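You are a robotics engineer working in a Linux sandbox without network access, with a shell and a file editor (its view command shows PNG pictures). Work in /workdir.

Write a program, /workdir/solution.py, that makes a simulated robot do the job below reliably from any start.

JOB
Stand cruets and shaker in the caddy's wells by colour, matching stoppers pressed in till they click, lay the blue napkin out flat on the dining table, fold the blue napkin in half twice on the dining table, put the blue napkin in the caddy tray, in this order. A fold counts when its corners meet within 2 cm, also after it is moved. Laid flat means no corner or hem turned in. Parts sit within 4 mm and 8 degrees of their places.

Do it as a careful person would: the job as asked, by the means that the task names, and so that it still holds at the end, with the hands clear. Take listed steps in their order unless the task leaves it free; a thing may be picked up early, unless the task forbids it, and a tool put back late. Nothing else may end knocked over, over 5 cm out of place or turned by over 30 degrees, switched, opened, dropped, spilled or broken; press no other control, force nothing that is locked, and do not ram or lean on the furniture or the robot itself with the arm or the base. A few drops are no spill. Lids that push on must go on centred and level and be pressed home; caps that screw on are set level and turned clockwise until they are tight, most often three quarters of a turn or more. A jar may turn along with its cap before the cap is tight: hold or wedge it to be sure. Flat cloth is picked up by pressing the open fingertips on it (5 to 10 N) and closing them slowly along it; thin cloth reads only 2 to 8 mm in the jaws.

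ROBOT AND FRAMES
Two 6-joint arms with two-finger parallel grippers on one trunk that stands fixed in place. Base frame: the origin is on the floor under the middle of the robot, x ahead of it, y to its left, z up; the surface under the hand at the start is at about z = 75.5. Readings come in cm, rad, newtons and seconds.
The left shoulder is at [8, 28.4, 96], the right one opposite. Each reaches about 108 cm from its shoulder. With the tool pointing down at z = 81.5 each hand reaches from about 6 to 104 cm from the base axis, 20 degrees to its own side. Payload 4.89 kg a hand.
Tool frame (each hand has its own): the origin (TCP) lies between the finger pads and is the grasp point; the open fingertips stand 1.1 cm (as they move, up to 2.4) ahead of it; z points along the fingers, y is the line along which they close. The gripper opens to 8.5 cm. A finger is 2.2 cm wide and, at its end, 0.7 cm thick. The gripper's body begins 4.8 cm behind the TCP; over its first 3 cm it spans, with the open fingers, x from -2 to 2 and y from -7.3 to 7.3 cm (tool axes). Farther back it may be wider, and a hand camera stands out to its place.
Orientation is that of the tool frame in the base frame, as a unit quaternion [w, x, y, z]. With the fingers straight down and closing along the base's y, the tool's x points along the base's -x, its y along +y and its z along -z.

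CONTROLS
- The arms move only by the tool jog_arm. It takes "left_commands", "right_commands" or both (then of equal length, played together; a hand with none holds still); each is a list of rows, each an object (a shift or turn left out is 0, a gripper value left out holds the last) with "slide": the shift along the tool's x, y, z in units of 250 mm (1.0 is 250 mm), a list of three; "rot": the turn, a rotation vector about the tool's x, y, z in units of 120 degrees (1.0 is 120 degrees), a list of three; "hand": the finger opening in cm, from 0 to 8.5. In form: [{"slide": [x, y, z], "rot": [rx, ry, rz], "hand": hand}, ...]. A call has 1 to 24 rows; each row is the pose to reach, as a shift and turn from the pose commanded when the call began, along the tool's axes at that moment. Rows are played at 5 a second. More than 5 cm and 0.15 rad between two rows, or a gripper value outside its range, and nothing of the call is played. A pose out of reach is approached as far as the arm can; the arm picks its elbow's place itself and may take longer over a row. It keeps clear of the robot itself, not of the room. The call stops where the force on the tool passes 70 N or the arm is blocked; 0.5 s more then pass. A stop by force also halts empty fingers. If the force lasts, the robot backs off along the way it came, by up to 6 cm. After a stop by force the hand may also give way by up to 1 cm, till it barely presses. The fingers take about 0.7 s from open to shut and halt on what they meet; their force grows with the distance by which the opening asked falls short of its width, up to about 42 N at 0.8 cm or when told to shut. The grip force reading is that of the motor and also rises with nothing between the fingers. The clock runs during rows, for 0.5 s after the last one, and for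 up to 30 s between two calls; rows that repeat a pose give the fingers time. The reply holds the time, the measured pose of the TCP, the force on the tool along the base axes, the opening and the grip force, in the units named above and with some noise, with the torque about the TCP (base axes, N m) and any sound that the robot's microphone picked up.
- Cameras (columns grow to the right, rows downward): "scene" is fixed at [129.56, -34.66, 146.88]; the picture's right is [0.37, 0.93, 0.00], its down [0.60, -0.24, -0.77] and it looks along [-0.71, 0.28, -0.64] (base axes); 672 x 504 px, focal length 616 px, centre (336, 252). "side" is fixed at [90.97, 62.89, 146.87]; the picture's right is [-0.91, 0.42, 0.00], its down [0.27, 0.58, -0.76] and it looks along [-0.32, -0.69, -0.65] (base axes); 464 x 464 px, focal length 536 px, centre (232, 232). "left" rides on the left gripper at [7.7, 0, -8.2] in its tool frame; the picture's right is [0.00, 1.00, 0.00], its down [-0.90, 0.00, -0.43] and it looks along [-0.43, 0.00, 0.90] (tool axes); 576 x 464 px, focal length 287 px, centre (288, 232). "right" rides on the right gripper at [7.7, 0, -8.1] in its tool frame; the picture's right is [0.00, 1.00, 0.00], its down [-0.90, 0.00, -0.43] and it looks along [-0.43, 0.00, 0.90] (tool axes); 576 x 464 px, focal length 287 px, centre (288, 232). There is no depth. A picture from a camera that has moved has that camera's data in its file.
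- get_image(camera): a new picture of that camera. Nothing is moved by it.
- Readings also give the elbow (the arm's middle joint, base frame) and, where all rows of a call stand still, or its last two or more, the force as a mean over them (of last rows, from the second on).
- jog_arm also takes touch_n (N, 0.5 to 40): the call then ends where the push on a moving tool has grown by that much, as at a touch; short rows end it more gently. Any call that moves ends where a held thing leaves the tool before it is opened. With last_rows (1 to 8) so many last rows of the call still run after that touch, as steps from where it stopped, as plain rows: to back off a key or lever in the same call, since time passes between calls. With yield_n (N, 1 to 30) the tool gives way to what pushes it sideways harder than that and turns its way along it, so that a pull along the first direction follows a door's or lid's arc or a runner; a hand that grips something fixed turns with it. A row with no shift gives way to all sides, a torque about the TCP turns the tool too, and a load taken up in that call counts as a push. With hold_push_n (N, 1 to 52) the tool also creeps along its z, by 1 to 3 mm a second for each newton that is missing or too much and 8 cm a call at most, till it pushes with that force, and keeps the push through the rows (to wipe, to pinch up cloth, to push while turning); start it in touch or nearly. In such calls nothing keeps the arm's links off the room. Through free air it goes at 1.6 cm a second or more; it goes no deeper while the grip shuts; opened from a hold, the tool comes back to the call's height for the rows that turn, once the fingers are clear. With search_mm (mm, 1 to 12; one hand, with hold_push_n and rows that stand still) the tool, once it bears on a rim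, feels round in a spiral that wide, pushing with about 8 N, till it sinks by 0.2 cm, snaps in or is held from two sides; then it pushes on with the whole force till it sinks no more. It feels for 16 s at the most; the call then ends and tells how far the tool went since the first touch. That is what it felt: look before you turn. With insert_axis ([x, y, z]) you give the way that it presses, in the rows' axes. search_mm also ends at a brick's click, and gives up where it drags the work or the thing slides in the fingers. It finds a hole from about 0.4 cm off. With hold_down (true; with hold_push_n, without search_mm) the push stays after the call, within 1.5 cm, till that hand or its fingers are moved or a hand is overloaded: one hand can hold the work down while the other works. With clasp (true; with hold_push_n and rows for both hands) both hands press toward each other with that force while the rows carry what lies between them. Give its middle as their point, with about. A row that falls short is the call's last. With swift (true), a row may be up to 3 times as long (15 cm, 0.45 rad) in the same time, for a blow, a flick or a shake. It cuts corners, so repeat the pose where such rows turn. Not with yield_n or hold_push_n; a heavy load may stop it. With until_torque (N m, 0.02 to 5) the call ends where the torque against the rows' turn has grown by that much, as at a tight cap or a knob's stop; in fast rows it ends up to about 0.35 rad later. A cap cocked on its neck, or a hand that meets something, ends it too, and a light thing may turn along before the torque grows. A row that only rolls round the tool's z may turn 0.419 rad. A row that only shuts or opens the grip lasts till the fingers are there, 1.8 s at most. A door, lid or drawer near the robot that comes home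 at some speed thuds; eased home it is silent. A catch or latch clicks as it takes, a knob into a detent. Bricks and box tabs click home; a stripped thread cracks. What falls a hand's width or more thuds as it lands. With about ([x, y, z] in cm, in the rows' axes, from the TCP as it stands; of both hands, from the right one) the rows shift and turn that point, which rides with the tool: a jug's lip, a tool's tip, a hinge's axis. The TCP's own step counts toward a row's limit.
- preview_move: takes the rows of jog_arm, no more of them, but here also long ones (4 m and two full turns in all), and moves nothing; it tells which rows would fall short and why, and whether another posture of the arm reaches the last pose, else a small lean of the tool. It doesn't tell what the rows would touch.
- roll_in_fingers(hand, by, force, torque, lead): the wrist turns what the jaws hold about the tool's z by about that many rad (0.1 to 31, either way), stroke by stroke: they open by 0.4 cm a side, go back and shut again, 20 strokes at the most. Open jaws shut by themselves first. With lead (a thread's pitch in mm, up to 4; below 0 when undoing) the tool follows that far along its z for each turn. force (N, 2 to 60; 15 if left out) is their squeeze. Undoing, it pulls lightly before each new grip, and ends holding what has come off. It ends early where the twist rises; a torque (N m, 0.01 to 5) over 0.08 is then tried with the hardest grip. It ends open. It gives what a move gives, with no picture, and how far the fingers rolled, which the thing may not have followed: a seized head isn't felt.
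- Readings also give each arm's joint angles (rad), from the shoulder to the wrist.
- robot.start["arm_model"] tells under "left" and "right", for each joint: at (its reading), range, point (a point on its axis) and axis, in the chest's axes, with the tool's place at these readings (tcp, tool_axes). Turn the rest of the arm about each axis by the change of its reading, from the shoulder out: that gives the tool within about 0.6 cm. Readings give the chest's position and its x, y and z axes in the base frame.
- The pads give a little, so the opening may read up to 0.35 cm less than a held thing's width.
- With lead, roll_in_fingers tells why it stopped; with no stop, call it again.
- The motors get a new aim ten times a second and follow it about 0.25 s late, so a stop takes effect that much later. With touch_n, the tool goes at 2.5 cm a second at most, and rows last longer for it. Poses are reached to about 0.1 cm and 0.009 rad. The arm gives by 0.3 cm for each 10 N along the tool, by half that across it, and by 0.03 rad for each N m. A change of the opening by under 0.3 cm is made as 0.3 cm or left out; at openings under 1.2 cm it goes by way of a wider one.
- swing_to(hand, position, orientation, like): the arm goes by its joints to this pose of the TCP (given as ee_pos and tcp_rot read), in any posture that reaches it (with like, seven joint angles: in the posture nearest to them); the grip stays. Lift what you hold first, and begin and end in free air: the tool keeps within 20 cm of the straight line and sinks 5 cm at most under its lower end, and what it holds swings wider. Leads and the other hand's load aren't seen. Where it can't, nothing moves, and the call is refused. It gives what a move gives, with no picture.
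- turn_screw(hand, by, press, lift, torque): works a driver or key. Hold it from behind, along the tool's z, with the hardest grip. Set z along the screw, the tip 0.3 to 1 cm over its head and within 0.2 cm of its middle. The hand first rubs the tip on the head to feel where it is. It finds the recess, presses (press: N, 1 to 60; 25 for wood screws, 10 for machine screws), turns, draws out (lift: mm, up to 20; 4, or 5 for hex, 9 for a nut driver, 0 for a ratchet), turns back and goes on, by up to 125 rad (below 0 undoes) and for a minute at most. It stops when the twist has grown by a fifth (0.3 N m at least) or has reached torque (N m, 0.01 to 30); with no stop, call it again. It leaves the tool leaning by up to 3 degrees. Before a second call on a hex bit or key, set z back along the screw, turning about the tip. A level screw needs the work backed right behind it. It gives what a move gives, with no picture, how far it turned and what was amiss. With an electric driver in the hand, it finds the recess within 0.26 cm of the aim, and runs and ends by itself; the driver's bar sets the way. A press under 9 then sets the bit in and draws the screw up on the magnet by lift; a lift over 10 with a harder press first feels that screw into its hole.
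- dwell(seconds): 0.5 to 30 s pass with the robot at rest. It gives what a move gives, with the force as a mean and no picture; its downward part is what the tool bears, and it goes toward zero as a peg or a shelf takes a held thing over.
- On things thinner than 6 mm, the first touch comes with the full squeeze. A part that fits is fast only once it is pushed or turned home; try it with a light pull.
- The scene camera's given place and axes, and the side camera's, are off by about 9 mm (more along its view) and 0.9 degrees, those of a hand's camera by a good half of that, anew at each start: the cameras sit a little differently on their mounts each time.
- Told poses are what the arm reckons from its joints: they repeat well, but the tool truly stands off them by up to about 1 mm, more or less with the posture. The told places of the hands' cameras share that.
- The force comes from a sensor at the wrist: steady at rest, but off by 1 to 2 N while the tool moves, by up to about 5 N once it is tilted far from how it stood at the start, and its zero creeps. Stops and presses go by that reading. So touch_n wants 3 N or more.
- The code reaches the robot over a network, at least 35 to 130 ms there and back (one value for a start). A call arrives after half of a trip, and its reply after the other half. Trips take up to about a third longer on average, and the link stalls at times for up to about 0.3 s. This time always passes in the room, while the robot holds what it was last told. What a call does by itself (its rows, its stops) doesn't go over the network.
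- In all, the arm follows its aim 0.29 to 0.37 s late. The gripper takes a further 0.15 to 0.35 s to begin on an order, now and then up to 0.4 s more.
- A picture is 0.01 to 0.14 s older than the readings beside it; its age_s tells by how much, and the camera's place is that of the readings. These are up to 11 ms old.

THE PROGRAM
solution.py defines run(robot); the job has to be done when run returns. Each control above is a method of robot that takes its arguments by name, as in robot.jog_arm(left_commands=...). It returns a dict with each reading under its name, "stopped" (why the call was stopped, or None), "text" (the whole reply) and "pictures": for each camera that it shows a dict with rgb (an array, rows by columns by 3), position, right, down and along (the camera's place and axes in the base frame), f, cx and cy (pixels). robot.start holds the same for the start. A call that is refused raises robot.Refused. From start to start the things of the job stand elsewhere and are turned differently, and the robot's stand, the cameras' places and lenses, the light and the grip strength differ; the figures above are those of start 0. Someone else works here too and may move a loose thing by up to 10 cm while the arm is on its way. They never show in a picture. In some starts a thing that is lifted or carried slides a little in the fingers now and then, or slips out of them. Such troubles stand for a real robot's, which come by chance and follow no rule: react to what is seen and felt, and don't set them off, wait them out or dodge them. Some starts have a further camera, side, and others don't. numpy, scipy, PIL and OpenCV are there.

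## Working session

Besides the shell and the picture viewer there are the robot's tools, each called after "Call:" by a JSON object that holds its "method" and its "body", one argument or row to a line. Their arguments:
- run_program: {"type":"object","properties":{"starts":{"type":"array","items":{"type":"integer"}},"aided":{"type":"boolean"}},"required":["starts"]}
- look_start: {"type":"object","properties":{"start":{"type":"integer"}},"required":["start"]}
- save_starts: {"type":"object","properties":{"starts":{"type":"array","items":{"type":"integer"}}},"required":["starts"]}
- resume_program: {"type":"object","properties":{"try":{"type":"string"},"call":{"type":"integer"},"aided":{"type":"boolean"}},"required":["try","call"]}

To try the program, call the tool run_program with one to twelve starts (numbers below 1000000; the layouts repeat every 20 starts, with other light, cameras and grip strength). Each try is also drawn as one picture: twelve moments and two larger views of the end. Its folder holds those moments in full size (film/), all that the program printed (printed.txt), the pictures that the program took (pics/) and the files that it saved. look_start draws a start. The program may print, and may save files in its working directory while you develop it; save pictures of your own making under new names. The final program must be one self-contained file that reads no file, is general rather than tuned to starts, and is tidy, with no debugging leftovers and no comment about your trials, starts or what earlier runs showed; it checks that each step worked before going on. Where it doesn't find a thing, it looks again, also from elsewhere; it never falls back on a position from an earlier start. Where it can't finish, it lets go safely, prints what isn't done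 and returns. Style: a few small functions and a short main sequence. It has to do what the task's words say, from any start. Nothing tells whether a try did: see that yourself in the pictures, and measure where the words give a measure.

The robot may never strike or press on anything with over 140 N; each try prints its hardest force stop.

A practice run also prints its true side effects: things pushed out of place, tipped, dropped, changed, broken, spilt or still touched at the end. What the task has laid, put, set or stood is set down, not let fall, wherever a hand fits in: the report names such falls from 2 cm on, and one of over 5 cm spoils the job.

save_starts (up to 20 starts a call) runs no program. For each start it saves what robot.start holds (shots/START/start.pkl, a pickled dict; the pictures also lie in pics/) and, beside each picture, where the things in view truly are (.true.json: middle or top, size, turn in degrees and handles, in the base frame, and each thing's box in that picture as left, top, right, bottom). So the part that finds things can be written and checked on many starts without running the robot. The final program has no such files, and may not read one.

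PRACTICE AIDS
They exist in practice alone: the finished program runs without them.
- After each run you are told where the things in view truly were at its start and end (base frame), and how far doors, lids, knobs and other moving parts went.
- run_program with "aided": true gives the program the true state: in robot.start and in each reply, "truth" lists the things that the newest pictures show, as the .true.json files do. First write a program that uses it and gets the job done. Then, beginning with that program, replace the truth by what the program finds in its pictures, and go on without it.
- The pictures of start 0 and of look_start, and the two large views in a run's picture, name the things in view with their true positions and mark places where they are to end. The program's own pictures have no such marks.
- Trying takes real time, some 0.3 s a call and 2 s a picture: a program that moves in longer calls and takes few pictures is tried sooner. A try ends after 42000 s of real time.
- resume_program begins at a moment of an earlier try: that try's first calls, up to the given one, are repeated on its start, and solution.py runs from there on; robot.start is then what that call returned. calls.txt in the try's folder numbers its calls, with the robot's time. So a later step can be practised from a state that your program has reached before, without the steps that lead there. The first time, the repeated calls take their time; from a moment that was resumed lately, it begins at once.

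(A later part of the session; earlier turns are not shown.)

```bash
cd /workdir; cat src/a_base.py
```

```text
"""Fills the caddy's wells, stoppers the cruets, then lays out, folds and stows the napkin.

Lengths are in cm and angles in degrees. Heights count from the table top, and a hand's place
is that of its shut fingertips.
"""
from collections import namedtuple
from functools import partial
from itertools import cycle

import cv2
import numpy as np
from scipy.ndimage import gaussian_filter1d, maximum_filter1d, minimum_filter1d
from scipy.optimize import least_squares, linear_sum_assignment
from scipy.spatial.transform import Rotation

# ---- The robot and its cameras ----

TABLE_Z = 75.5
TIP = 2.3
HANDS = ('left', 'right')
SIDE = {'left': 1, 'right': -1}
ARM_BASE = {'left': np.array([6.0, 42.0]), 'right': np.array([6.0, -42.0])}
OPEN, SHUT = 8.5, 0.0
UPRIGHT = (0, 0)
BLANK = (120, 65, 35)

Aim = namedtuple('Aim', 'xy z yaw lean grip', defaults=[None] * 5)


class Trouble(Exception):
    """A step did not work out."""


def require(condition, complaint):
    if not condition:
        raise Trouble(complaint)


def unit(degrees):
    return np.array([np.cos(np.radians(degrees)), np.sin(np.radians(degrees))])


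def bearing(v):
    return np.degrees(np.arctan2(v[1], v[0]))


def length(v):
    return np.linalg.norm(v, axis=-1)


def wrapped(degrees, period=360):
    return (degrees + period / 2) % period - period / 2


def ramp(values, zero, one):
    return np.clip((values - zero) / (one - zero), 0, 1)


def at_height(xy, z):
    xy = np.asarray(xy, float)
    return np.concatenate([xy, np.full(xy.shape[:-1] + (1,), z)], -1)


def grid(centre, half, cell):
    offsets = np.arange(-round(half / cell), round(half / cell) + 1) * cell
    return np.asarray(centre) + np.stack(np.meshgrid(offsets, offsets, indexing='ij'), -1)


class Box(namedtuple('Box', 'xy heading half top', defaults=[(0, 0), 0])):
    """A rectangle on the table, with its own axes and its height."""

    def outer(self, local):
        return self.xy + np.asarray(local) @ [unit(self.heading), unit(self.heading + 90)]

    def inner(self, xy):
        return (np.asarray(xy) - self.xy) @ [unit(-self.heading), unit(90 - self.heading)]

    def gap(self, xy):
        """How far places lie outside of it; inside, this is below zero."""
        over = abs(self.inner(xy)) - self.half
        return length(np.maximum(over, 0)) + np.minimum(over.max(-1), 0)


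def setback(opening):
    """How far the fingertips draw back as they open."""
    return TIP - np.interp(opening, [0, 2.5, 4, 6, 8.5], [2.38, 2.37, 2.26, 1.89, 1.07])


def tool_rotation(yaw, lean):
    """The tool points down, turned by yaw, with its top tipped toward lean."""
    tipped = Rotation.from_rotvec([-lean[1], lean[0], 0], degrees=True)
    return tipped * Rotation.from_euler('yz', [180, yaw], degrees=True)


def stooped(hand, pose):
    """The pose with the tool leaning toward its arm as far as it takes to reach it."""
    pose = pose.copy()
    for _ in range(40):
        wrist = pose[:3] + tool_rotation(0, pose[4:]).apply([0, 0, -26.5])
        inward = ARM_BASE[hand] - wrist[:2]
        if np.hypot(length(inward) - 10.7, wrist[2] - 20.5) < 80.5:
            break
        pose[4:] += unit(bearing(inward))
    return pose


class Bot:
    """The robot with its latest readings and the corrections of its hand cameras."""

    def __init__(self, robot):
        self.robot = robot
        self.state = dict(robot.start)
        self.mount = {camera: np.zeros(6) for camera in (*HANDS, 'scene')}
        self.heard = ''

    def rotation(self, hand):
        return Rotation.from_quat(np.roll(self.state[hand + '_tcp_rot'], -1))

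    def position(self, hand):
        return self.state[hand + '_ee_pos'] + self.rotation(hand).apply([0, 0, TIP]) - (0, 0, TABLE_Z)

    def place(self, hand):
        return self.position(hand)[:2]

    def height(self, hand):
        return self.position(hand)[2]

    def opening(self, hand):
        return self.state[hand + '_grip_width']

    def force(self, hand):
        return np.array(self.state[hand + '_ft_force'], float)

    def posture(self, hand):
        """x, y, z, yaw and lean of a tool, the yaw within the wrist's range."""
        rotation = self.rotation(hand)
        up = rotation.apply([0, 0, -1])
        lean = unit(bearing(up)) * np.degrees(np.arctan2(length(up[:2]), up[2]))
        yaw = -(tool_rotation(0, lean).inv() * rotation).as_euler('zyx', degrees=True)[0]
        return np.r_[self.position(hand), wrapped(yaw + 30 * SIDE[hand]) - 30 * SIDE[hand], lean]

    def row(self, hand, pose, grip):
        back = self.rotation(hand).inv()
        turn = back * tool_rotation(pose[3], pose[4:])
        slide = back.apply(pose[:3] - self.position(hand)) + (0, 0, TIP) - turn.apply([0, 0, TIP])
        row = {'slide': (slide / 25).tolist(), 'rot': (turn.as_rotvec(degrees=True) / 120).tolist()}
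        return row if grip is None else {**row, 'hand': float(grip)}

    def steps(self, paths, step):
        """Cuts the hands' ways from aim to aim into poses and grips that they play together."""
        last = {hand: self.posture(hand) for hand in paths}
        goals = {hand: pose.copy() for hand, pose in last.items()}
        steps = {hand: [] for hand in paths}
        for aims in zip(*paths.values()):
            for goal, aim in zip(goals.values(), aims):
                for part, value in zip((slice(2), 2, 3, slice(4, 6)), aim):
                    goal[part] = goal[part] if value is None else value
            legs = {hand: stooped(hand, goals[hand]) - last[hand] for hand in paths}
            count = int(max(max(length(leg[:3]) / step, (abs(leg[3]) + length(leg[4:])) / 7.5)
                            for leg in legs.values())) + 1
            for hand, aim in zip(paths, aims):
                steps[hand] += [(last[hand] + legs[hand] * (k + 1) / count, aim.grip) for k in range(count)]
                last[hand] = last[hand] + legs[hand]
        return steps

    def move(self, paths, step=4.0, **options):
        """Takes each hand through its aims; returns whether a touch or a press ended that early."""
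        steps = self.steps(paths, step)
        for first in range(0, len(next(iter(steps.values()))), 24):
            played = {hand: steps[hand][first:first + 24] for hand in paths}
            rows = {hand + '_commands': [self.row(hand, *each) for each in played[hand]] for hand in paths}
            try:
                reply = self.robot.jog_arm(**rows, **options)
            except self.robot.Refused as refusal:
                raise Trouble(f'a move was refused: {refusal}')
            self.state.update(reply)
            self.heard += reply.get('heard') or ''
            if reply['stopped']:
                require(options and 'left the tool' not in reply['stopped'], reply['stopped'])
                return True
            lag = max(length(self.position(hand) - played[hand][-1][0][:3]) for hand in paths)
            require(lag < 2 or 'hold_push_n' in options, 'an arm did not get to where it was sent')
        return False

    def go(self, hand, *aims, **options):
        return self.move({hand: aims}, **options)

    def wait(self, seconds):
        self.state.update(self.robot.dwell(seconds=seconds))

    def view(self, camera):
        reply = self.robot.get_image(camera=camera)
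        self.state.update(reply)
        view = View(reply['pictures'][camera], self.mount[camera])
        if camera in HANDS:
            view.hide_fingers(self.position(camera), self.rotation(camera), self.opening(camera))
        return view


class View:
    """A picture and its camera, corrected by a shift and a turn in the camera's own axes."""

    def __init__(self, picture, mount):
        self.picture, self.rgb, self.masked = picture, picture['rgb'], picture['rgb'].copy()
        axes = np.array([picture['right'], picture['down'], picture['along']], float).T
        self.eye = picture['position'] + axes @ mount[:3] - (0, 0, TABLE_Z)
        self.axes = axes @ Rotation.from_rotvec(mount[3:]).as_matrix()
        self.f, self.centre = picture['f'], np.array([picture['cx'], picture['cy']]) - 0.5

    def hide_fingers(self, position, rotation, opening):
        """Paints over the camera's own hand in the masked copy of the picture."""
        gap, tip = opening / 2 - 0.3, 0.3 - setback(opening)
        for side in (1, -1):
            box = [(x, side * y, z) for x in (-1.6, 1.6)
                   for y, z in ((gap, tip), (gap + 1.8, tip), (gap + 3.5, -3.8), (8, -6.3), (min(gap, 2), -6.3))]
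            cv2.fillConvexPoly(self.masked, cv2.convexHull(np.int32(self.pixels(position + rotation.apply(box)))), BLANK)

    def pixels(self, points):
        local = (points - self.eye) @ self.axes
        return self.centre + self.f * local[..., :2] / np.maximum(local[..., 2:], 1e-3)

    def on_plane(self, pixels, z):
        rays = at_height((pixels - self.centre) / self.f, 1.0) @ self.axes.T
        return (self.eye + rays * (z - self.eye[2]) / rays[..., 2:])[..., :2]

    def sample(self, points, image=None):
        u, v = np.moveaxis(self.pixels(points).astype(np.float32), -1, 0)
        return cv2.remap(self.rgb if image is None else image, u, v, cv2.INTER_LINEAR, borderValue=BLANK)
```

```bash
cd /workdir; cat src/e_cloth.py
```

```text
# ---- Laying the napkin out flat ----

NAPKIN = 29.5
DIAGONAL = NAPKIN * np.sqrt(2)

Corner = namedtuple('Corner', 'score xy inward')
Bite = namedtuple('Bite', 'xy yaw opening')


def see_napkin(bot, table, height=40):
    table.napkin = find(bot, spot_napkin, 'napkin', height, table.napkin.xy)
    return table.napkin.outline


def napkin_site(table, margin=5):
    """The place between the caddy and the drying tray that leaves the napkin this margin and lies most nearly ahead."""
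    x, ys = np.clip(72, table.edge + 20, table.edge + 25), np.linspace(table.caddy.xy[1], table.drying_tray.xy[1], 150)
    cover = grid((table.edge + 20, 0), NAPKIN / 2, 1).reshape(-1, 2)
    room = [min(box.gap(cover + (0, y)).min() for box in table.holders()) for y in ys]
    return np.array([x, ys[np.argmax(np.minimum(room, margin) - abs(ys) / 100)]])


def sharp_corners(outline):
    """The outline's tips in their order, scored by how much they look like a corner of the cloth."""
    def legs(reach):
        return ((np.roll(outline, turn, 0) - outline) @ [1, 1j] for turn in (-reach, reach))

    (ahead, behind), (near_ahead, near_behind) = legs(30), legs(10)
    wide, narrow = (np.angle(b / a, deg=True) % 360 for a, b in ((ahead, behind), (near_ahead, near_behind)))
    straight = ramp(np.minimum(abs(ahead), abs(behind)), 2.3, 2.85)
    scores = 0.05 + straight * np.exp(-((wide - 88) / 35) ** 2) * ramp(narrow, 145, 115)
    tips = np.flatnonzero((narrow == minimum_filter1d(narrow, 40, mode='wrap')) & (narrow < 165))
    return [Corner(scores[k], outline[k], np.angle(ahead[k], deg=True) + wide[k] / 2) for k in tips]


def best_hem(outline):
    """Score and ends, anticlockwise, of the stretch of the outline that is most likely a whole hem."""
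    corners, hems = sharp_corners(outline), [(0, None, None)]
    for k, first in enumerate(corners):
        between = 0
        for second in corners[k + 1:] + corners[:k]:
            hem = second.xy - first.xy
            fits = ramp(length(hem), 18, 23) * ramp(length(hem), 35, 31) * (0.5 + 0.5 * abs(hem[1]) / length(hem))
            hems.append((first.score * second.score * (1.1 - between) * fits, first, second))
            between = max(between, second.score)
    return max(hems, key=lambda hem: hem[0])


def corners_of(outline):
    """The near right, near left, far left and far right corner."""
    return outline[np.argmax(box_of(outline).inner(outline) @ [[-1, -1, 1, 1], [-1, 1, 1, -1]], 0)]


def flaw(outline, side):
    """How far an outline is from a square with this side, at the worst place."""
    box = box_of(outline)
    corners = box.outer(box.half * [(1, 1), (1, -1), (-1, 1), (-1, -1)])
    blunt = length(outline - corners[:, None]).min(1).max() / 1.4
    return max(abs(2 * box.half - side).max(), -box.gap(outline).min(), blunt)


def touch_down(bot, bites):
    bot.move({hand: [Aim(z=max(bot.height(hand), 12)), Aim(bite.xy, 12, bite.yaw, UPRIGHT, bite.opening), Aim(z=5)]
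              for hand, bite in bites.items()})
    for hand, bite in bites.items():
        require(bot.go(hand, Aim(z=-0.6 - setback(bite.opening)), step=0.4, touch_n=4), 'a hand found no table')


def gather(bot, bites):
    """Presses the open fingertips on the cloth and closes them slowly along it."""
    touch_down(bot, bites)
    bot.move({hand: [Aim(bite.xy, bot.height(hand) + setback(bite.opening) - setback(grip), grip=grip)
                     for grip in (bite.opening, *np.linspace(bite.opening, 1.3, int(1.5 * bite.opening)), SHUT, SHUT)]
              for hand, bite in bites.items()}, hold_push_n=13)


def hands_on_cloth(bot):
    """The hands that have cloth between their fingers."""
    return [hand for hand in HANDS if 0.09 < bot.opening(hand) < 1.2]


def holding(bot, hands):
    return set(hands) <= set(hands_on_cloth(bot))


def spread_back(bot, ways):
    """Opens the fingers on the table so that the outer one draws the gathered cloth out flat, and lifts them."""
    grips = (SHUT, SHUT, *np.arange(1.3, 4.4, 0.7), *[4.4] * 4)
    bot.move({hand: [Aim(bot.place(hand) + way * grip / 2, grip=grip) for grip in grips] for hand, way in ways.items()},
             step=0.8, hold_push_n=4)
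    bot.move({hand: [Aim(z=12)] for hand in ways}, step=2)


def trail_down(bot, ends, heading, drop, travel, lean=UPRIGHT, floor=0):
    """Lays hanging cloth down by drawing it along the heading; the fingertips stop over the ends."""
    course = ((0, drop + 2), (0.3, 0.85 * drop), (0.6, 0.5 * drop), (0.82, 0.18 * drop), (0.92, 1),
              (1, 0.3 + length(lean) / 60))
    paths = {hand: [Aim(end + (part - 1) * travel * unit(heading), floor + height, lean=lean) for part, height in course]
             for hand, end in ends.items()}
    bot.move({hand: path[:1] for hand, path in paths.items()}, step=2.5)
    bot.move({hand: path[1:] for hand, path in paths.items()}, step=1.8)


def either_side(middle, span, across):
    return {hand: middle + SIDE[hand] * span / 2 * unit(across) for hand in HANDS}


def hang_taut(bot, middle, across, height, longest, yaws):
    """Lifts the napkin and moves the hands apart till it is just taut; returns how far apart they are then."""
    def span():
        return length(bot.place('left') - bot.place('right'))

    def pull():
        bot.wait(0.5)
        require(holding(bot, HANDS), 'the napkin slipped')
        return (bot.force('right') - bot.force('left'))[:2] @ unit(across) / 2

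    ends = either_side(middle, min(span(), longest - 10.5), across)
    bot.move({hand: [Aim(z=12), Aim(xy, height, yaws.get(hand))] for hand, xy in ends.items()}, step=2.5)
    slack = pull()
    bot.move({hand: [Aim(xy)] for hand, xy in either_side(middle, longest, across).items()}, step=0.25, touch_n=3)
    return span() - np.clip(pull() - slack - 0.5, 0, 6) / 5


def take_corners(bot, corners, outward):
    """Gathers up corners; returns for each hand the yaw at which its corner points the outward way."""
    yaws = {}
    for depth, closing in ((3.2, 90), (3.8, 0), (4.2, 90)):
        bites = {}
        for hand in sorted(set(corners) - set(hands_on_cloth(bot))):
            _, tip, inward = corners[hand]
            turn = np.clip(wrapped(outward[hand] + 180 - inward), -90, 90)
            yaws[hand] = wrapped(inward + closing + turn / 2, 180) + turn / 2
            bites[hand] = Bite(tip + depth * unit(inward), yaws[hand] - turn, 4)
        gather(bot, bites)
        if holding(bot, corners):
            return yaws
    raise Trouble('a corner was not picked up')


def shake_out(bot, site, first, second):
    """Lifts the napkin by the ends of a hem, so that it falls open, and lays it down on the site."""
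    ahead = 1 if second.xy[1] > first.xy[1] else -1
    outward = {hand: bearing((ahead, SIDE[hand])) for hand in HANDS}
    yaws = take_corners(bot, dict(zip(HANDS[::-ahead], (first, second))), outward)
    span = hang_taut(bot, site - (8 * ahead, 0), 90, NAPKIN + 1.7, NAPKIN, yaws)
    trail_down(bot, either_side(site + (10 * ahead, 0), span, 90), 90 - 90 * ahead, NAPKIN - 3, NAPKIN)
    spread_back(bot, {hand: unit(outward[hand]) for hand in HANDS})


def unravel(bot, table):
    """Brings the napkin, which a hand holds anywhere, to lie as a triangle.

    Hanging cloth ends in a corner. The hands take that end in turns till they hold a diagonal.
    """
    site, hand = napkin_site(table), hands_on_cloth(bot)[0]
    for _ in range(5):
        other, way = HANDS[hand == 'left'], 45 * SIDE[hand]
        let_go(bot, other, 3)
        park(bot, other)
        bot.go(hand, Aim(z=12, lean=UPRIGHT), Aim(site, 25), Aim(z=41, yaw=-way), step=2.5)
        trail_down(bot, {hand: site + 17 * unit(way)}, way, 35, 39)
        table.napkin = spot_napkin(look(bot, other, site - 12 * unit(way), 32), site, 8) or table.napkin
        tip = max(sharp_corners(table.napkin.outline), key=lambda corner: length(corner.xy - bot.place(hand)))
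        span = hang_taut(bot, site, way % 180, 26, DIAGONAL, take_corners(bot, {other: tip}, {other: way + 180}))
        if span > DIAGONAL - 10:
            trail_down(bot, either_side(site, span, way % 180), -way, 21, 26)
            return spread_back(bot, {each: SIDE[each] * unit(way % 180) for each in HANDS})
        hand = other
    raise Trouble('the corners of the napkin were not found')


def stretch(bot, corners):
    """Draws opposite corners apart with the fingertips till the diagonals have their length."""
    for left, right in sorted((corners[[1, 3]], corners[[2, 0]]), key=lambda pair: length(pair[0] - pair[1])):
        way, slack = unit(bearing(left - right)), DIAGONAL - length(left - right)
        if slack < 0.4:
            continue
        tips = {'left': left - 1.3 * way, 'right': right + 1.3 * way}
        touch_down(bot, {hand: Bite(tip, wrapped(bearing(way), 180), SHUT) for hand, tip in tips.items()})
        bot.move({hand: [Aim(), Aim(tip + SIDE[hand] * way * slack / 2), Aim()] for hand, tip in tips.items()},
                 step=0.4, hold_push_n=4)
        bot.move({hand: [Aim(z=6)] for hand in HANDS}, step=2)


def lay_flat(bot, table):
    """Shakes out and stretches the napkin till it lies on the free table as a square."""
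    flaws, shakes = [], 0
    for _ in range(24):
        if hands_on_cloth(bot):
            unravel(bot, table)
            flaws, shakes = [], 0
        outline = see_napkin(bot, table)
        spread, (score, *hem) = area(outline) / NAPKIN ** 2, best_hem(outline)
        free = min(box.gap(outline).min() for box in table.holders()) > -0.3 and outline[:, 0].min() > table.edge
        flaws.append(flaw(outline, NAPKIN))
        gaining = len(flaws) < 3 or flaws[-1] < flaws[-2] - 0.15
        if free and spread > 0.97 and flaws[-1] < (0.7 if gaining else 1.0):
            return
        if free and spread > 0.85 and gaining:
            stretch(bot, corners_of(outline))
        elif free and score > 0.03 and (shakes == 0 or spread > 0.65 and shakes < 4):
            flaws, shakes = [], shakes + 1
            shake_out(bot, napkin_site(table), *hem)
        else:
            tip = max(sharp_corners(outline), key=lambda corner: corner.score)
            hand = hand_for(tip.xy)
            park(bot, *set(HANDS) - {hand})
            take_corners(bot, {hand: tip}, {hand: 45 * SIDE[hand]})
    raise Trouble('the napkin does not lie flat')


# ---- Folding and stowing the napkin ----
#
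# Fingertips that gather on top of folded cloth leave the lower layers behind. So the first fold
# ends with the hems just over the table's edge, where a finger can scoop up all layers at once.

def let_go(bot, hand, opening):
    """Opens the fingers a little and draws them off the cloth along their length."""
    bot.go(hand, Aim(grip=opening), Aim())
    back = bot.position(hand) + bot.rotation(hand).apply([0, 0, -4])
    bot.go(hand, Aim(back[:2], back[2]), Aim(z=max(back[2], 14.5), lean=UPRIGHT), step=2)


def scoop(bot, edge, y):
    """Brings the right hand's lower finger up under the overhanging hems and shuts the upper one on them."""
    def lower_tip(x, z, grip=7):
        x, z = (edge + x, z) + grip / 2 * unit(42) + setback(grip) * unit(-48)
        return Aim((x, y), z, 90, (-42, 0), grip)

    bot.go('right', lower_tip(-3, 8), lower_tip(-3, 0), lower_tip(-2.5, -3.5), step=3)
    bot.go('right', lower_tip(-0.15, -3.5), lower_tip(-0.15, -0.5), lower_tip(0.3, 0.45), step=0.7)
    bot.go('right', *(lower_tip(0.3, 0.45, grip) for grip in (*np.linspace(6.3, 1.3, 8), SHUT, SHUT)))


def fold_once(bot, table):
    """Lifts the napkin by its middle line, so that the halves hang together, and lays it along the table's edge.

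    The left hand keeps its end of the fold.
    """
    site, corners = napkin_site(table, 1.8), corners_of(table.napkin.outline)
    ends = {'left': corners[[1, 2]].mean(0) + (0.05, 0), 'right': corners[[0, 3]].mean(0) + (0.3, 0)}
    across = bearing(ends['left'] - ends['right'])
    gather(bot, {hand: Bite(end - 2 * SIDE[hand] * unit(across), across - 90 - 90 * SIDE[hand], 4)
                 for hand, end in ends.items()})
    require(holding(bot, HANDS), 'the middle of the napkin was not picked up')
    ys = {hand: site[1] + SIDE[hand] * length(bot.place('left') - bot.place('right')) / 2 for hand in HANDS}
    bot.move({hand: [Aim(z=16.7), Aim((table.edge + 10, y), yaw=-90 * SIDE[hand])] for hand, y in ys.items()}, step=2)
    require(holding(bot, HANDS), 'the napkin slipped')
    trail_down(bot, {hand: np.array([table.edge + 12.7, y]) for hand, y in ys.items()}, 0, 12.7, 17, (30, 0))
    let_go(bot, 'right', 2.5)
    middle = np.array([table.edge + 5, site[1]])
    table.napkin = spot_napkin(look(bot, 'right', middle, 30), middle, 5) or table.napkin
    hem = corners_of(table.napkin.outline)[:2]
    require(abs(length(hem[1] - hem[0]) - NAPKIN) < 1.2 and abs(hem[:, 0] - table.edge + 0.6).max() < 1,
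            'the first fold does not lie along the edge')


def fold_again(bot, table):
    """Rolls the left end of the strip over onto the right one, with a hand at each of its corners."""
    right, left = corners_of(table.napkin.outline)[:2, 1]
    scoop(bot, table.edge, left - 2.3)
    require(holding(bot, HANDS), 'the end of the strip was not picked up')

    def aim(hand, part):
        x, y, z = bot.position(hand)
        roll = min(part / 0.85, 1)
        x -= 0.4 * part + 0.7 * SIDE[hand] * np.sin(np.pi * roll)
        z += np.interp(part, (0, 0.2, 0.4, 0.7, 1), (0, 5.4, 7.2, 5.4, 0.7))
        return Aim((x, y + part * (left + right + 0.3 - 2 * y)), z, SIDE[hand] * (180 * roll - 90), grip=SHUT)

    bot.move({hand: [aim(hand, part) for part in np.arange(1, 11) / 10] for hand in HANDS}, step=1.5)
    bot.go('right', Aim(z=bot.height('right') + 0.3, grip=1.3), Aim(),
           Aim(bot.place('right') - (3.5, 0), lean=(-36, 0)), Aim(z=13, lean=UPRIGHT), step=1)
    let_go(bot, 'left', 2.5)


def fold_twice(bot, table):
    fold_once(bot, table)
    fold_again(bot, table)
    require(flaw(see_napkin(bot, table, 28), NAPKIN / 2 + 0.4) < 1.5, 'the corners of the folds do not meet')


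def stow(bot, table):
    """Carries the folded napkin by its corners, tilted so that it hangs flat, and trails it into the caddy's tray."""
    scoop(bot, table.edge, corners_of(table.napkin.outline)[0, 1] + 3.3)
    require(holding(bot, ['right']), 'the folded napkin was not picked up')
    tilt, start = TILT[0], bot.place('right')
    bot.go('right', Aim(start + (2, 0), 4.5), Aim(start + (8, 3), 13), Aim(start + (11, 4), 21, 90 + tilt, tilt * unit(90 + tilt)),
           step=2)
    bot.go('right', Aim(table.caddy.outer((2, 0))), step=2.5)
    follow_caddy(bot, table)
    heading = wrapped(table.caddy.heading, 90) + tilt
    end = Box(table.caddy.xy, heading - tilt).outer((-6, -4.2))
    bot.go('right', Aim(yaw=heading + 90))
    trail_down(bot, {'right': end}, heading + 180, 16, 14.5, tilt * unit(heading + 90) - 10 * unit(heading), FLOOR + 0.5)
    let_go(bot, 'right', 1.3)
    table.napkin = table.napkin._replace(xy=table.caddy.xy)
    outline = see_napkin(bot, table, 28)
    require(table.caddy.gap(outline).max() < 0 and flaw(outline, NAPKIN / 2 + 0.4) < 3, 'the napkin is not neatly in the tray')


TILT = [25]
```

```bash
cd /workdir; cat src/b_find.py src/c_survey.py
```

```text
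# ---- Finding things in pictures ----

# A shape: (height, radius) from the foot up, the span that has the part's colour, the circles
# that show on its top, and the tilts at which it can rest on a flat end and on its side.
Shape = namedtuple('Shape', 'outline coloured rims standing lying')
CRUET = Shape(((0, 1.9), (5.4, 1.9), (6.6, 1.15), (8.0, 1.1)), (0, 8.0), (1.1, 0.68), (0,), (90,))
SHAKER = Shape(((0, 1.9), (4.1, 1.9), (5.0, 1.35), (5.9, 1.35), (6.4, 0.9)), (0, 5.0), (0.9,), (0,), (90,))
STOPPER = Shape(((0, 0.65), (0.8, 0.65), (0.81, 1.1), (1.75, 1.1), (2.0, 0.92)), (0.8, 2.0), (0.92,), (0, 180), (63, 90))

Part = namedtuple('Part', 'name shape colour')
BOTTLES = (Part('soy cruet', CRUET, 'black'), Part('chili cruet', CRUET, 'red'),
           Part('vinegar cruet', CRUET, 'white'), Part('sesame shaker', SHAKER, 'green'))
STOPPERS = tuple(Part(f'{part.colour} stopper', STOPPER, part.colour) for part in BOTTLES if part.shape is CRUET)

# The caddy, in the axes of its tray: a row of four wells stands ahead of the tray.
FLOOR, RIM, WALL = 0.6, 3.0, 0.8
TRAY_HALF = np.array([9.3, 10.0])
WELLS = np.array([(13.3, 5.2 * k) for k in (-1.5, -0.5, 0.5, 1.5)])
RING = (2.0, 2.3)

WORKSPACE = Box(np.array([70.0, 0.0]), 0, np.array([35, 65]))

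Sighting = namedtuple('Sighting', 'score xy tilt heading')
Cloth = namedtuple('Cloth', 'xy outline')


def likeness(image, colour):
    """How much each pixel looks like the colour, from 0 to 1."""
    red, green, blue = np.moveaxis(cv2.GaussianBlur(image.astype(np.float32), (0, 0), 1), -1, 0)
    light = np.maximum(np.maximum(red, green), blue)
    warm = (red - blue) / (light + 12)
    if colour == 'red':
        return ramp((green - blue) / np.maximum(red - blue, 1), 0.24, 0.14) * ramp((red - green) / (light + 12), 0.2, 0.4)
    if colour == 'green':
        return ramp((green - np.maximum(red, blue)) / (light + 12), -0.05, 0.08)
    if colour == 'blue':
        return ramp(-warm, 0.05, 0.2)
    if colour == 'yellow':
        return ramp((green - blue) / (light + 12), 0.35, 0.5) * ramp(green / (red + 1), 0.68, 0.76)
    grey = ramp(warm, 0.42, 0.22) * ramp(warm, -0.25, -0.1) * ramp((green - red) / (light + 12), 0.15, 0.08)
    return grey * (ramp(light, 90, 140) if colour == 'white' else ramp(light, 140, 90))


def edges(image, floor):
    """Edge strength and doubled edge direction as complex numbers of size up to 1."""
    down, across = np.gradient(cv2.GaussianBlur(image.astype(np.float32), (0, 0), 1.1), axis=(0, 1))
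    doubled = np.atleast_3d((down + 1j * across) ** 2).sum(2)
    size = np.sqrt(np.abs(doubled))
    return doubled / (size * (size + floor) + 1e-9)


def correlate(image, kernel):
    return sum(cv2.filter2D(part(image).astype(np.float32), -1, part(kernel).astype(np.float32),
                            borderType=cv2.BORDER_CONSTANT) for part in (np.real, np.imag))


def peak(scores):
    return np.unravel_index(np.argmax(scores), scores.shape)


def find_circles(view, near, z, radii, reach, cell=0.04):
    """Score and centre of the best set of level, concentric circles at height z."""
    points = grid(near, reach + max(radii) + 0.3, cell)
    offsets = grid((0, 0), max(radii) + 0.2, cell) @ [1, 1j]
    weights = sum(np.exp(-0.5 * ((abs(offsets) - radius) / (1.5 * cell)) ** 2) for radius in radii)
    kernel = weights / weights.sum() * np.exp(2j * np.angle(offsets))
    scores = correlate(edges(16 * np.sqrt(view.sample(at_height(points, z))), 150 * cell), kernel)
    best = peak(scores * (length(points - near) <= reach))
    return scores[best], points[best]


def height_of(shape):
    return shape.outline[-1][0]


def radius_of(shape):
    return max(radius for _, radius in shape.outline)


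def middle_height(shape, tilt):
    """How high the middle of a part lies above what it rests on."""
    up, out = np.cos(np.radians(tilt)), np.sin(np.radians(tilt))
    return max(radius * out - (h - height_of(shape) / 2) * up for h, radius in shape.outline)


def draw(view, shape, middle, tilt, heading, plane, cell):
    """Shades of the part's faces, and its coloured area, as seen on a level grid of points."""
    frame = Rotation.from_euler('yz', [tilt, heading], degrees=True)
    ring = unit(np.arange(0, 360, 15)).T
    shades, paint = np.zeros((2,) + plane.shape[:2], np.float32)

    def fill(circles, shade, coloured):
        points = middle + frame.apply(np.vstack([at_height(ring * r, h - height_of(shape) / 2) for h, r in circles]))
        flat = (view.on_plane(view.pixels(points), plane[0, 0, 2]) - plane[0, 0, :2]) / cell
        hull = cv2.convexHull(np.int32(16 * flat[:, ::-1]))
        cv2.fillConvexPoly(shades, hull, shade, shift=4)
        cv2.fillConvexPoly(paint, hull, float(coloured), shift=4)

    sections = list(zip(shape.outline, shape.outline[1:]))
    top_in_view = frame.apply([0, 0, 1]) @ (view.eye - middle) > 0
    for low, high in sections if top_in_view else sections[::-1]:
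        coloured = shape.coloured[0] <= low[0] and high[0] <= shape.coloured[1]
        fill([low, high], 1.0 if coloured else 2.0, coloured)
    for k, radius in enumerate(shape.rims if top_in_view else ()):
        fill([(height_of(shape), radius)], 2.0 - k, k == 0 and shape is not SHAKER)
    return shades, paint


def match(view, shape, colour, place, floor, poses):
    """Which of the poses best explains the colour and the edges about a place."""
    cell, size = (0.07, 3.2) if shape is STOPPER else (0.14, 8.5)
    plane = at_height(grid(place, size, cell), floor + shape.outline[0][1])
    like, seen = likeness(view.sample(plane, view.masked), colour), edges(16 * np.sqrt(view.sample(plane)), 4)
    pixels, close = view.pixels(plane), length(plane[..., :2] - place) < 0.3 * size
    sightings = []
    for tilt, heading in poses:
        z = floor + middle_height(shape, tilt)
        middle = at_height(view.on_plane(pixels[len(pixels) // 2, len(pixels) // 2], z), z)
        shades, paint = draw(view, shape, middle, tilt, heading, plane, cell)
        wide, narrow = (cv2.dilate(np.float32(shades > 0), np.ones((n, n))) for n in (11, 3))
        lines = edges(shades, 0.1)
        contrast = correlate(like, paint / paint.sum() - (wide - narrow) / (wide - narrow).sum())
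        scores = np.sqrt(ramp(contrast, 0, 1)) * correlate(seen, lines / abs(lines).sum()) * close
        sightings.append(Sighting(scores.max(), view.on_plane(pixels[peak(scores)], z), tilt, heading))
    return max(sightings, key=lambda sighting: sighting.score)


def candidates(view, shape, colour, near, reach, floor):
    """Places within reach of near where the colour stands out at the part's size."""
    cell, radius = 0.2, radius_of(shape)
    points = grid(near, reach + 4, cell)
    like = likeness(view.sample(at_height(points, floor + shape.outline[0][1]), view.masked), colour)
    blobs = cv2.GaussianBlur(like, (0, 0), 0.7 * radius / cell) - cv2.GaussianBlur(like, (0, 0), 1.6 * radius / cell)
    blobs *= (blobs == cv2.dilate(blobs, np.ones((9, 9)))) * (length(points - near) < reach + 3)
    return points[blobs > 0.05][np.argsort(-blobs[blobs > 0.05])[:8]]


def spot_part(part, floor_at, allowed, view, near, reach):
    """The part's most likely pose in the picture: standing, lying or on its head."""
    def best_pose(place, floor, step):
        poses = [(tilt, 0) for tilt in part.shape.standing]
        poses += [(tilt, heading) for tilt in part.shape.lying for heading in range(-180, 180, step)]
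        return match(view, part.shape, part.colour, place, floor, poses)

    rough = [best_pose(place, floor_at(place), 30)
             for place in candidates(view, part.shape, part.colour, near, reach, floor_at(near))]
    best = max((sighting for sighting in rough if allowed(sighting.xy)), key=lambda each: each.score, default=None)
    if best is None or best.score < 0.1:
        return None
    floor = floor_at(best.xy)
    middle = at_height(best.xy, floor + middle_height(part.shape, best.tilt))
    best = best_pose(view.on_plane(view.pixels(middle), floor + part.shape.outline[0][1]), floor, 10)
    if best.tilt == 0:
        score, xy = find_circles(view, best.xy, floor + height_of(part.shape), part.shape.rims, 0.4)
        best = best._replace(xy=xy) if score > 0.2 else best
    return best if best.score > 0.14 else None


def match_caddy(view, near, reach, headings, cell):
    """Score and tray of the best fit of the caddy's walls and rings to the picture's edges."""
    points = grid(near, reach + 19, cell)
    seen = edges(16 * np.sqrt(view.sample(at_height(points, RIM))), 4)
    fits = []
    for heading in headings:
        local = Box(np.zeros(2), heading).inner(grid((0, 0), 19, cell))
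        walls = abs((abs(local) - TRAY_HALF).max(-1) - WALL / 2) - WALL / 2
        rings = abs(length(local[:, :, None] - WELLS).min(-1) - np.mean(RING)) - np.ptp(RING) / 2
        scores = 1.0 * (length(points - near) <= reach)
        for gaps in (walls, rings):
            lines = edges(ramp(gaps, cell / 2, -cell / 2), 0.1)
            scores *= np.sqrt(ramp(correlate(seen, lines / abs(lines).sum()), 0, 1))
        fits.append((scores.max(), Box(points[peak(scores)], heading, TRAY_HALF + WALL, RIM)))
    return max(fits, key=lambda fit: fit[0])


def spot_caddy(view, near, reach, headings=range(-180, 180, 4)):
    _, rough = match_caddy(view, near, reach, headings, 0.3)
    score, caddy = match_caddy(view, rough.xy, 1.5, rough.heading + np.arange(-4, 4.1, 0.5), 0.12)
    return caddy if score > 0.27 else None


def well_colours(view, caddy):
    """Which well has which colour."""
    rings = caddy.outer(WELLS)[:, None] + np.mean(RING) * unit(np.arange(0, 360, 6)).T
    likes = [view.sample(at_height(rings, RIM - 0.2), likeness(view.rgb, part.colour)).mean(1) for part in BOTTLES]
    return {part.colour: WELLS[k] for part, k in zip(BOTTLES, linear_sum_assignment(likes, maximize=True)[1])}


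def largest_patch(mask, points):
    """The outline of the largest patch of a mask over a grid of points; empty if there is none."""
    patches = cv2.morphologyEx(np.uint8(mask & (WORKSPACE.gap(points) < 0)), cv2.MORPH_OPEN, np.ones((3, 3)))
    contours = cv2.findContours(patches, cv2.RETR_EXTERNAL, cv2.CHAIN_APPROX_NONE)[0]
    if not contours:
        return np.zeros((0, 2))
    columns, rows = max(contours, key=cv2.contourArea)[:, 0].T
    return points[rows, columns]


def area(outline):
    return cv2.contourArea(np.float32(outline)) if len(outline) else 0.0


def box_of(outline, top=0):
    """The smallest rectangle round an outline, heading most nearly along x."""
    turned = Box(np.zeros(2), wrapped(cv2.minAreaRect(np.float32(outline))[2], 90))
    low, high = turned.inner(outline).min(0), turned.inner(outline).max(0)
    return Box(turned.outer((low + high) / 2), turned.heading, (high - low) / 2, top)


def spot_drying_tray(view, near, reach):
    points = grid(near, reach + 17, 0.2)
    outline = largest_patch(likeness(view.sample(at_height(points, 1.0), view.masked), 'yellow') > 0.5, points)
    return box_of(outline, 1.1) if area(outline) > 150 else None


def spot_napkin(view, near, reach):
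    """The napkin's outline, anticlockwise, a point each millimetre, taken half way up the edge's blur."""
    points = grid(near, reach + 18, 0.1)
    image = view.sample(at_height(points, 0.2), view.masked).astype(np.float32)
    rough = np.uint8(likeness(image, 'blue') > 0.5)
    blueness = cv2.GaussianBlur(image[..., 2] - image[..., 0], (0, 0), 1.5)
    inside, outside = (cv2.erode(mask, np.ones((9, 9))).astype(np.float32) for mask in (rough, 1 - rough))
    cloth, ground = (cv2.GaussianBlur(blueness * mask, (0, 0), 8) / (cv2.GaussianBlur(mask, (0, 0), 8) + 1e-6)
                     for mask in (inside, outside))
    outline = largest_patch((inside > 0) | (outside == 0) & (blueness > (cloth + ground) / 2), points)
    if area(outline) < 60:
        return None
    outline = gaussian_filter1d(outline, 1.5, axis=0, mode='wrap')
    outline = outline if cv2.contourArea(np.float32(outline), True) > 0 else outline[::-1]
    way = np.cumsum(length(outline - np.roll(outline, 1, 0)))
    outline = np.stack([np.interp(np.arange(0, way[-1], 0.1), way, part) for part in outline.T], -1)
    return Cloth(outline.mean(0), outline)


# ---- Looking round the table ----

LOOKOUTS = np.array([(x, y) for x in (55, 72, 89) for y in range(-54, 55, 18)], float)


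class Table:
    """What is known of the table: its near edge and where the things on it are."""

    def __init__(self, caddy, drying_tray, napkin):
        self.caddy, self.drying_tray, self.napkin = caddy, drying_tray, napkin
        self.edge, self.wells, self.loose, self.seated = 0.0, {}, {}, []

    def well(self, part):
        return self.caddy.outer(self.wells[part.colour])

    def row_of_wells(self):
        return Box(self.caddy.outer(WELLS.mean(0)), self.caddy.heading, np.ptp(WELLS, axis=0) / 2 + 3, RIM)

    def holders(self):
        return [self.caddy, self.row_of_wells(), self.drying_tray]

    def floor(self, xy):
        return FLOOR - 0.05 if min(box.gap(xy) for box in self.holders()) < 0 else 0.0

    def obstacles(self):
        seated = [Box(self.well(part), 0, (1.7, 1.7), FLOOR + height_of(CRUET) + 1.2) for part in self.seated]
        return [*self.holders(), box_of(self.napkin.outline, 4), *self.loose.values(), *seated]

    def note(self, part, sighting):
        """Keeps the room that a loose part takes up."""
        half = (height_of(part.shape) / 2 if sighting.tilt % 180 else radius_of(part.shape), radius_of(part.shape))
        top = self.floor(sighting.xy) + 2 * middle_height(part.shape, sighting.tilt)
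        self.loose[part] = Box(sighting.xy, sighting.heading, half, top)


def hand_for(xy):
    """The right hand, which serves the caddy, wherever it reaches well."""
    return 'right' if length(xy - ARM_BASE['right']) < 82 or xy[1] < 0 else 'left'


def lift_clear(bot, hand):
    if bot.height(hand) < 14:
        bot.go(hand, Aim(z=15, lean=UPRIGHT))


def park(bot, *hands):
    for hand in hands:
        rest = np.array([55, 52 * SIDE[hand]])
        if length(bot.place(hand) - rest) > 1:
            lift_clear(bot, hand)
            bot.go(hand, Aim(rest, 22, 0, UPRIGHT, OPEN))


def look_aim(xy, height, yaw):
    """Where a hand's camera has a place in good view from so high above the table."""
    return Aim(xy + unit(yaw) * (7.7 - 0.24 * height), height - 10.5, yaw, UPRIGHT, OPEN)


def look(bot, hand, xy, height, yaw=0):
    aim = look_aim(xy, height, yaw)
    bot.go(hand, Aim(z=max(bot.height(hand), min(aim.z, 16)), lean=UPRIGHT), aim, Aim())
    return bot.view(hand)


def glimpse(bot, spot):
    """Roughly where a thing is, by the first camera that shows it with the arms out of the way."""
    park(bot, *HANDS)
    seen = (spot(bot.view(camera), WORKSPACE.xy, 50) for camera in ('scene', *HANDS))
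    return next(filter(None, seen), WORKSPACE).xy


def find(bot, spot, name, height, near=None):
    """Looks for a thing near a place, then all over the table, till looks from two sides agree on it."""
    near = glimpse(bot, spot) if near is None else near
    places, sightings = [near] * 3 + list(LOOKOUTS[np.argsort(length(LOOKOUTS - near))]), []
    hand = hand_for(near)
    for _, yaw in zip(range(len(places) + 6), cycle((-60, 0, 60))):
        place = places.pop(0) if places else near
        if length(place - near) > 3:
            hand, near = hand_for(place), place
        park(bot, *set(HANDS) - {hand})
        found = spot(look(bot, hand, place, height, yaw), place, 13)
        if found and WORKSPACE.gap(found.xy) < 0:
            if any(length(found.xy - earlier.xy) < 0.035 * height for earlier in sightings[-2:]):
                return found
            sightings.append(found)
            places[:0] = [found.xy] * 2
    raise Trouble(f'the {name} was not found')


def follow_caddy(bot, table):
    """Looks at the caddy from where the right hand is, or from higher up, till it is seen to stand still."""
    for _ in range(10):
        last = table.caddy
        seen = spot_caddy(bot.view('right'), last.xy, 12, last.heading + np.arange(-28, 29, 4))
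        table.caddy = seen or last
        if seen is None:
            bot.go('right', Aim(z=min(bot.height('right') + 5, 30)), Aim())
        elif length(seen.xy - last.xy) < 0.4:
            return
        else:
            bot.wait(1)
    raise Trouble('the caddy was lost from sight')


def fit_mount(pictures, marks):
    """The camera's correction under which all pictures agree on the marks' places, and how well they do."""
    fit = np.r_[np.zeros(6), np.ravel([mark[0] for mark in marks])]
    for reach in (1.8, 0.5):
        seen = []
        for picture in pictures:
            view = View(picture, fit[:6])
            for k, (_, z, radii) in enumerate(marks):
                score, xy = find_circles(view, fit[6 + 2 * k:8 + 2 * k], z, radii, reach)
                seen += [(picture, k, view.pixels(at_height(xy, z)), z)] if score > 0.15 else []

        def misses(x):
            gaps = [View(picture, x[:6]).on_plane(pixel, z) - x[6 + 2 * k:8 + 2 * k] for picture, k, pixel, z in seen]
            return np.r_[np.ravel(gaps) / 0.05, x[:3] / 0.5, x[3:6] / 0.009]

        fit = least_squares(misses, least_squares(misses, fit, loss='soft_l1').x, loss='cauchy').x
    return fit[:6], (abs(misses(fit)[:-6]) < 3).sum() / (2 * len(pictures) * len(marks))


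def calibrate(bot, marks):
    """Finds how the hand cameras sit on their mounts from level circles (xy, z, radii) seen from several sides."""
    middles = [np.mean([mark[0] for mark in circles], 0) for circles in marks]
    require(all(marks) and middles[0][1] - middles[1][1] > 35, 'each hand needs marks on its own side')
    pictures = {hand: [] for hand in HANDS}
    for shift, height, yaw in (((0, 0), 26, -90), ((0, 11), 34, 0), ((-5, -9), 26, 0), ((0, 0), 26, 90)):
        bot.move({hand: [look_aim(middle + shift, height, yaw), Aim()] for hand, middle in zip(pictures, middles)})
        for hand in pictures:
            pictures[hand].append(bot.view(hand).picture)
    for hand, circles in zip(pictures, marks):
        bot.mount[hand], agreement = fit_mount(pictures[hand], circles)
        require(agreement > 0.6, f'the {hand} camera could not be calibrated')


def feel_edge(bot, table):
    """Lowers the shut fingers in front of the table and feels for its edge."""
    x, y = table.napkin.outline[:, 0].min() - 12, table.napkin.xy[1]
    for back in range(7, 22, 7):
        bot.go('right', Aim(z=max(bot.height('right'), 12)), Aim((x - back, y), 4, 90, UPRIGHT, SHUT))
        if not bot.go('right', Aim(z=-1.5), touch_n=4):
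            touched = bot.go('right', Aim((x + 12, y)), step=0.4, touch_n=3)
            edge = bot.place('right')[0] + 0.7
            bot.go('right', Aim((edge - 3, y)), Aim(z=14))
            require(touched, "the table's edge was not felt")
            return edge
    raise Trouble("the table's edge was not found")


def survey(bot):
    """Finds the things of the job and the table's edge, and calibrates the hand cameras on the way."""
    table = Table(find(bot, spot_caddy, 'caddy', 36), find(bot, spot_drying_tray, 'drying tray', 38),
                  find(bot, spot_napkin, 'napkin', 40))
    table.edge = feel_edge(bot, table)
    tops = []
    for part in BOTTLES + STOPPERS:
        sighting = locate(bot, table, part, table.drying_tray.xy, 28)
        table.note(part, sighting)
        tops += [(sighting.xy, table.loose[part].top, part.shape.rims)] if sighting.tilt == 0 else []
    calibrate(bot, [tops, [(well, RIM, RING) for well in table.caddy.outer(WELLS)]])
    table.caddy = find(bot, spot_caddy, 'caddy', 30, table.caddy.xy)
    table.wells = well_colours(bot.view(hand_for(table.caddy.xy)), table.caddy)
    return table


def locate(bot, table, part, near, height=22):
    """Finds a part on the table, away from the other parts and the wells."""
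    taken = [*table.loose.values(), *(Box(table.caddy.outer(well), 0, (1.2, 1.2)) for well in WELLS)]

    def allowed(xy):
        return xy[0] > table.edge and min(box.gap(xy) for box in taken) > 0.8

    return find(bot, partial(spot_part, part, table.floor, allowed), part.name, height, near)
```

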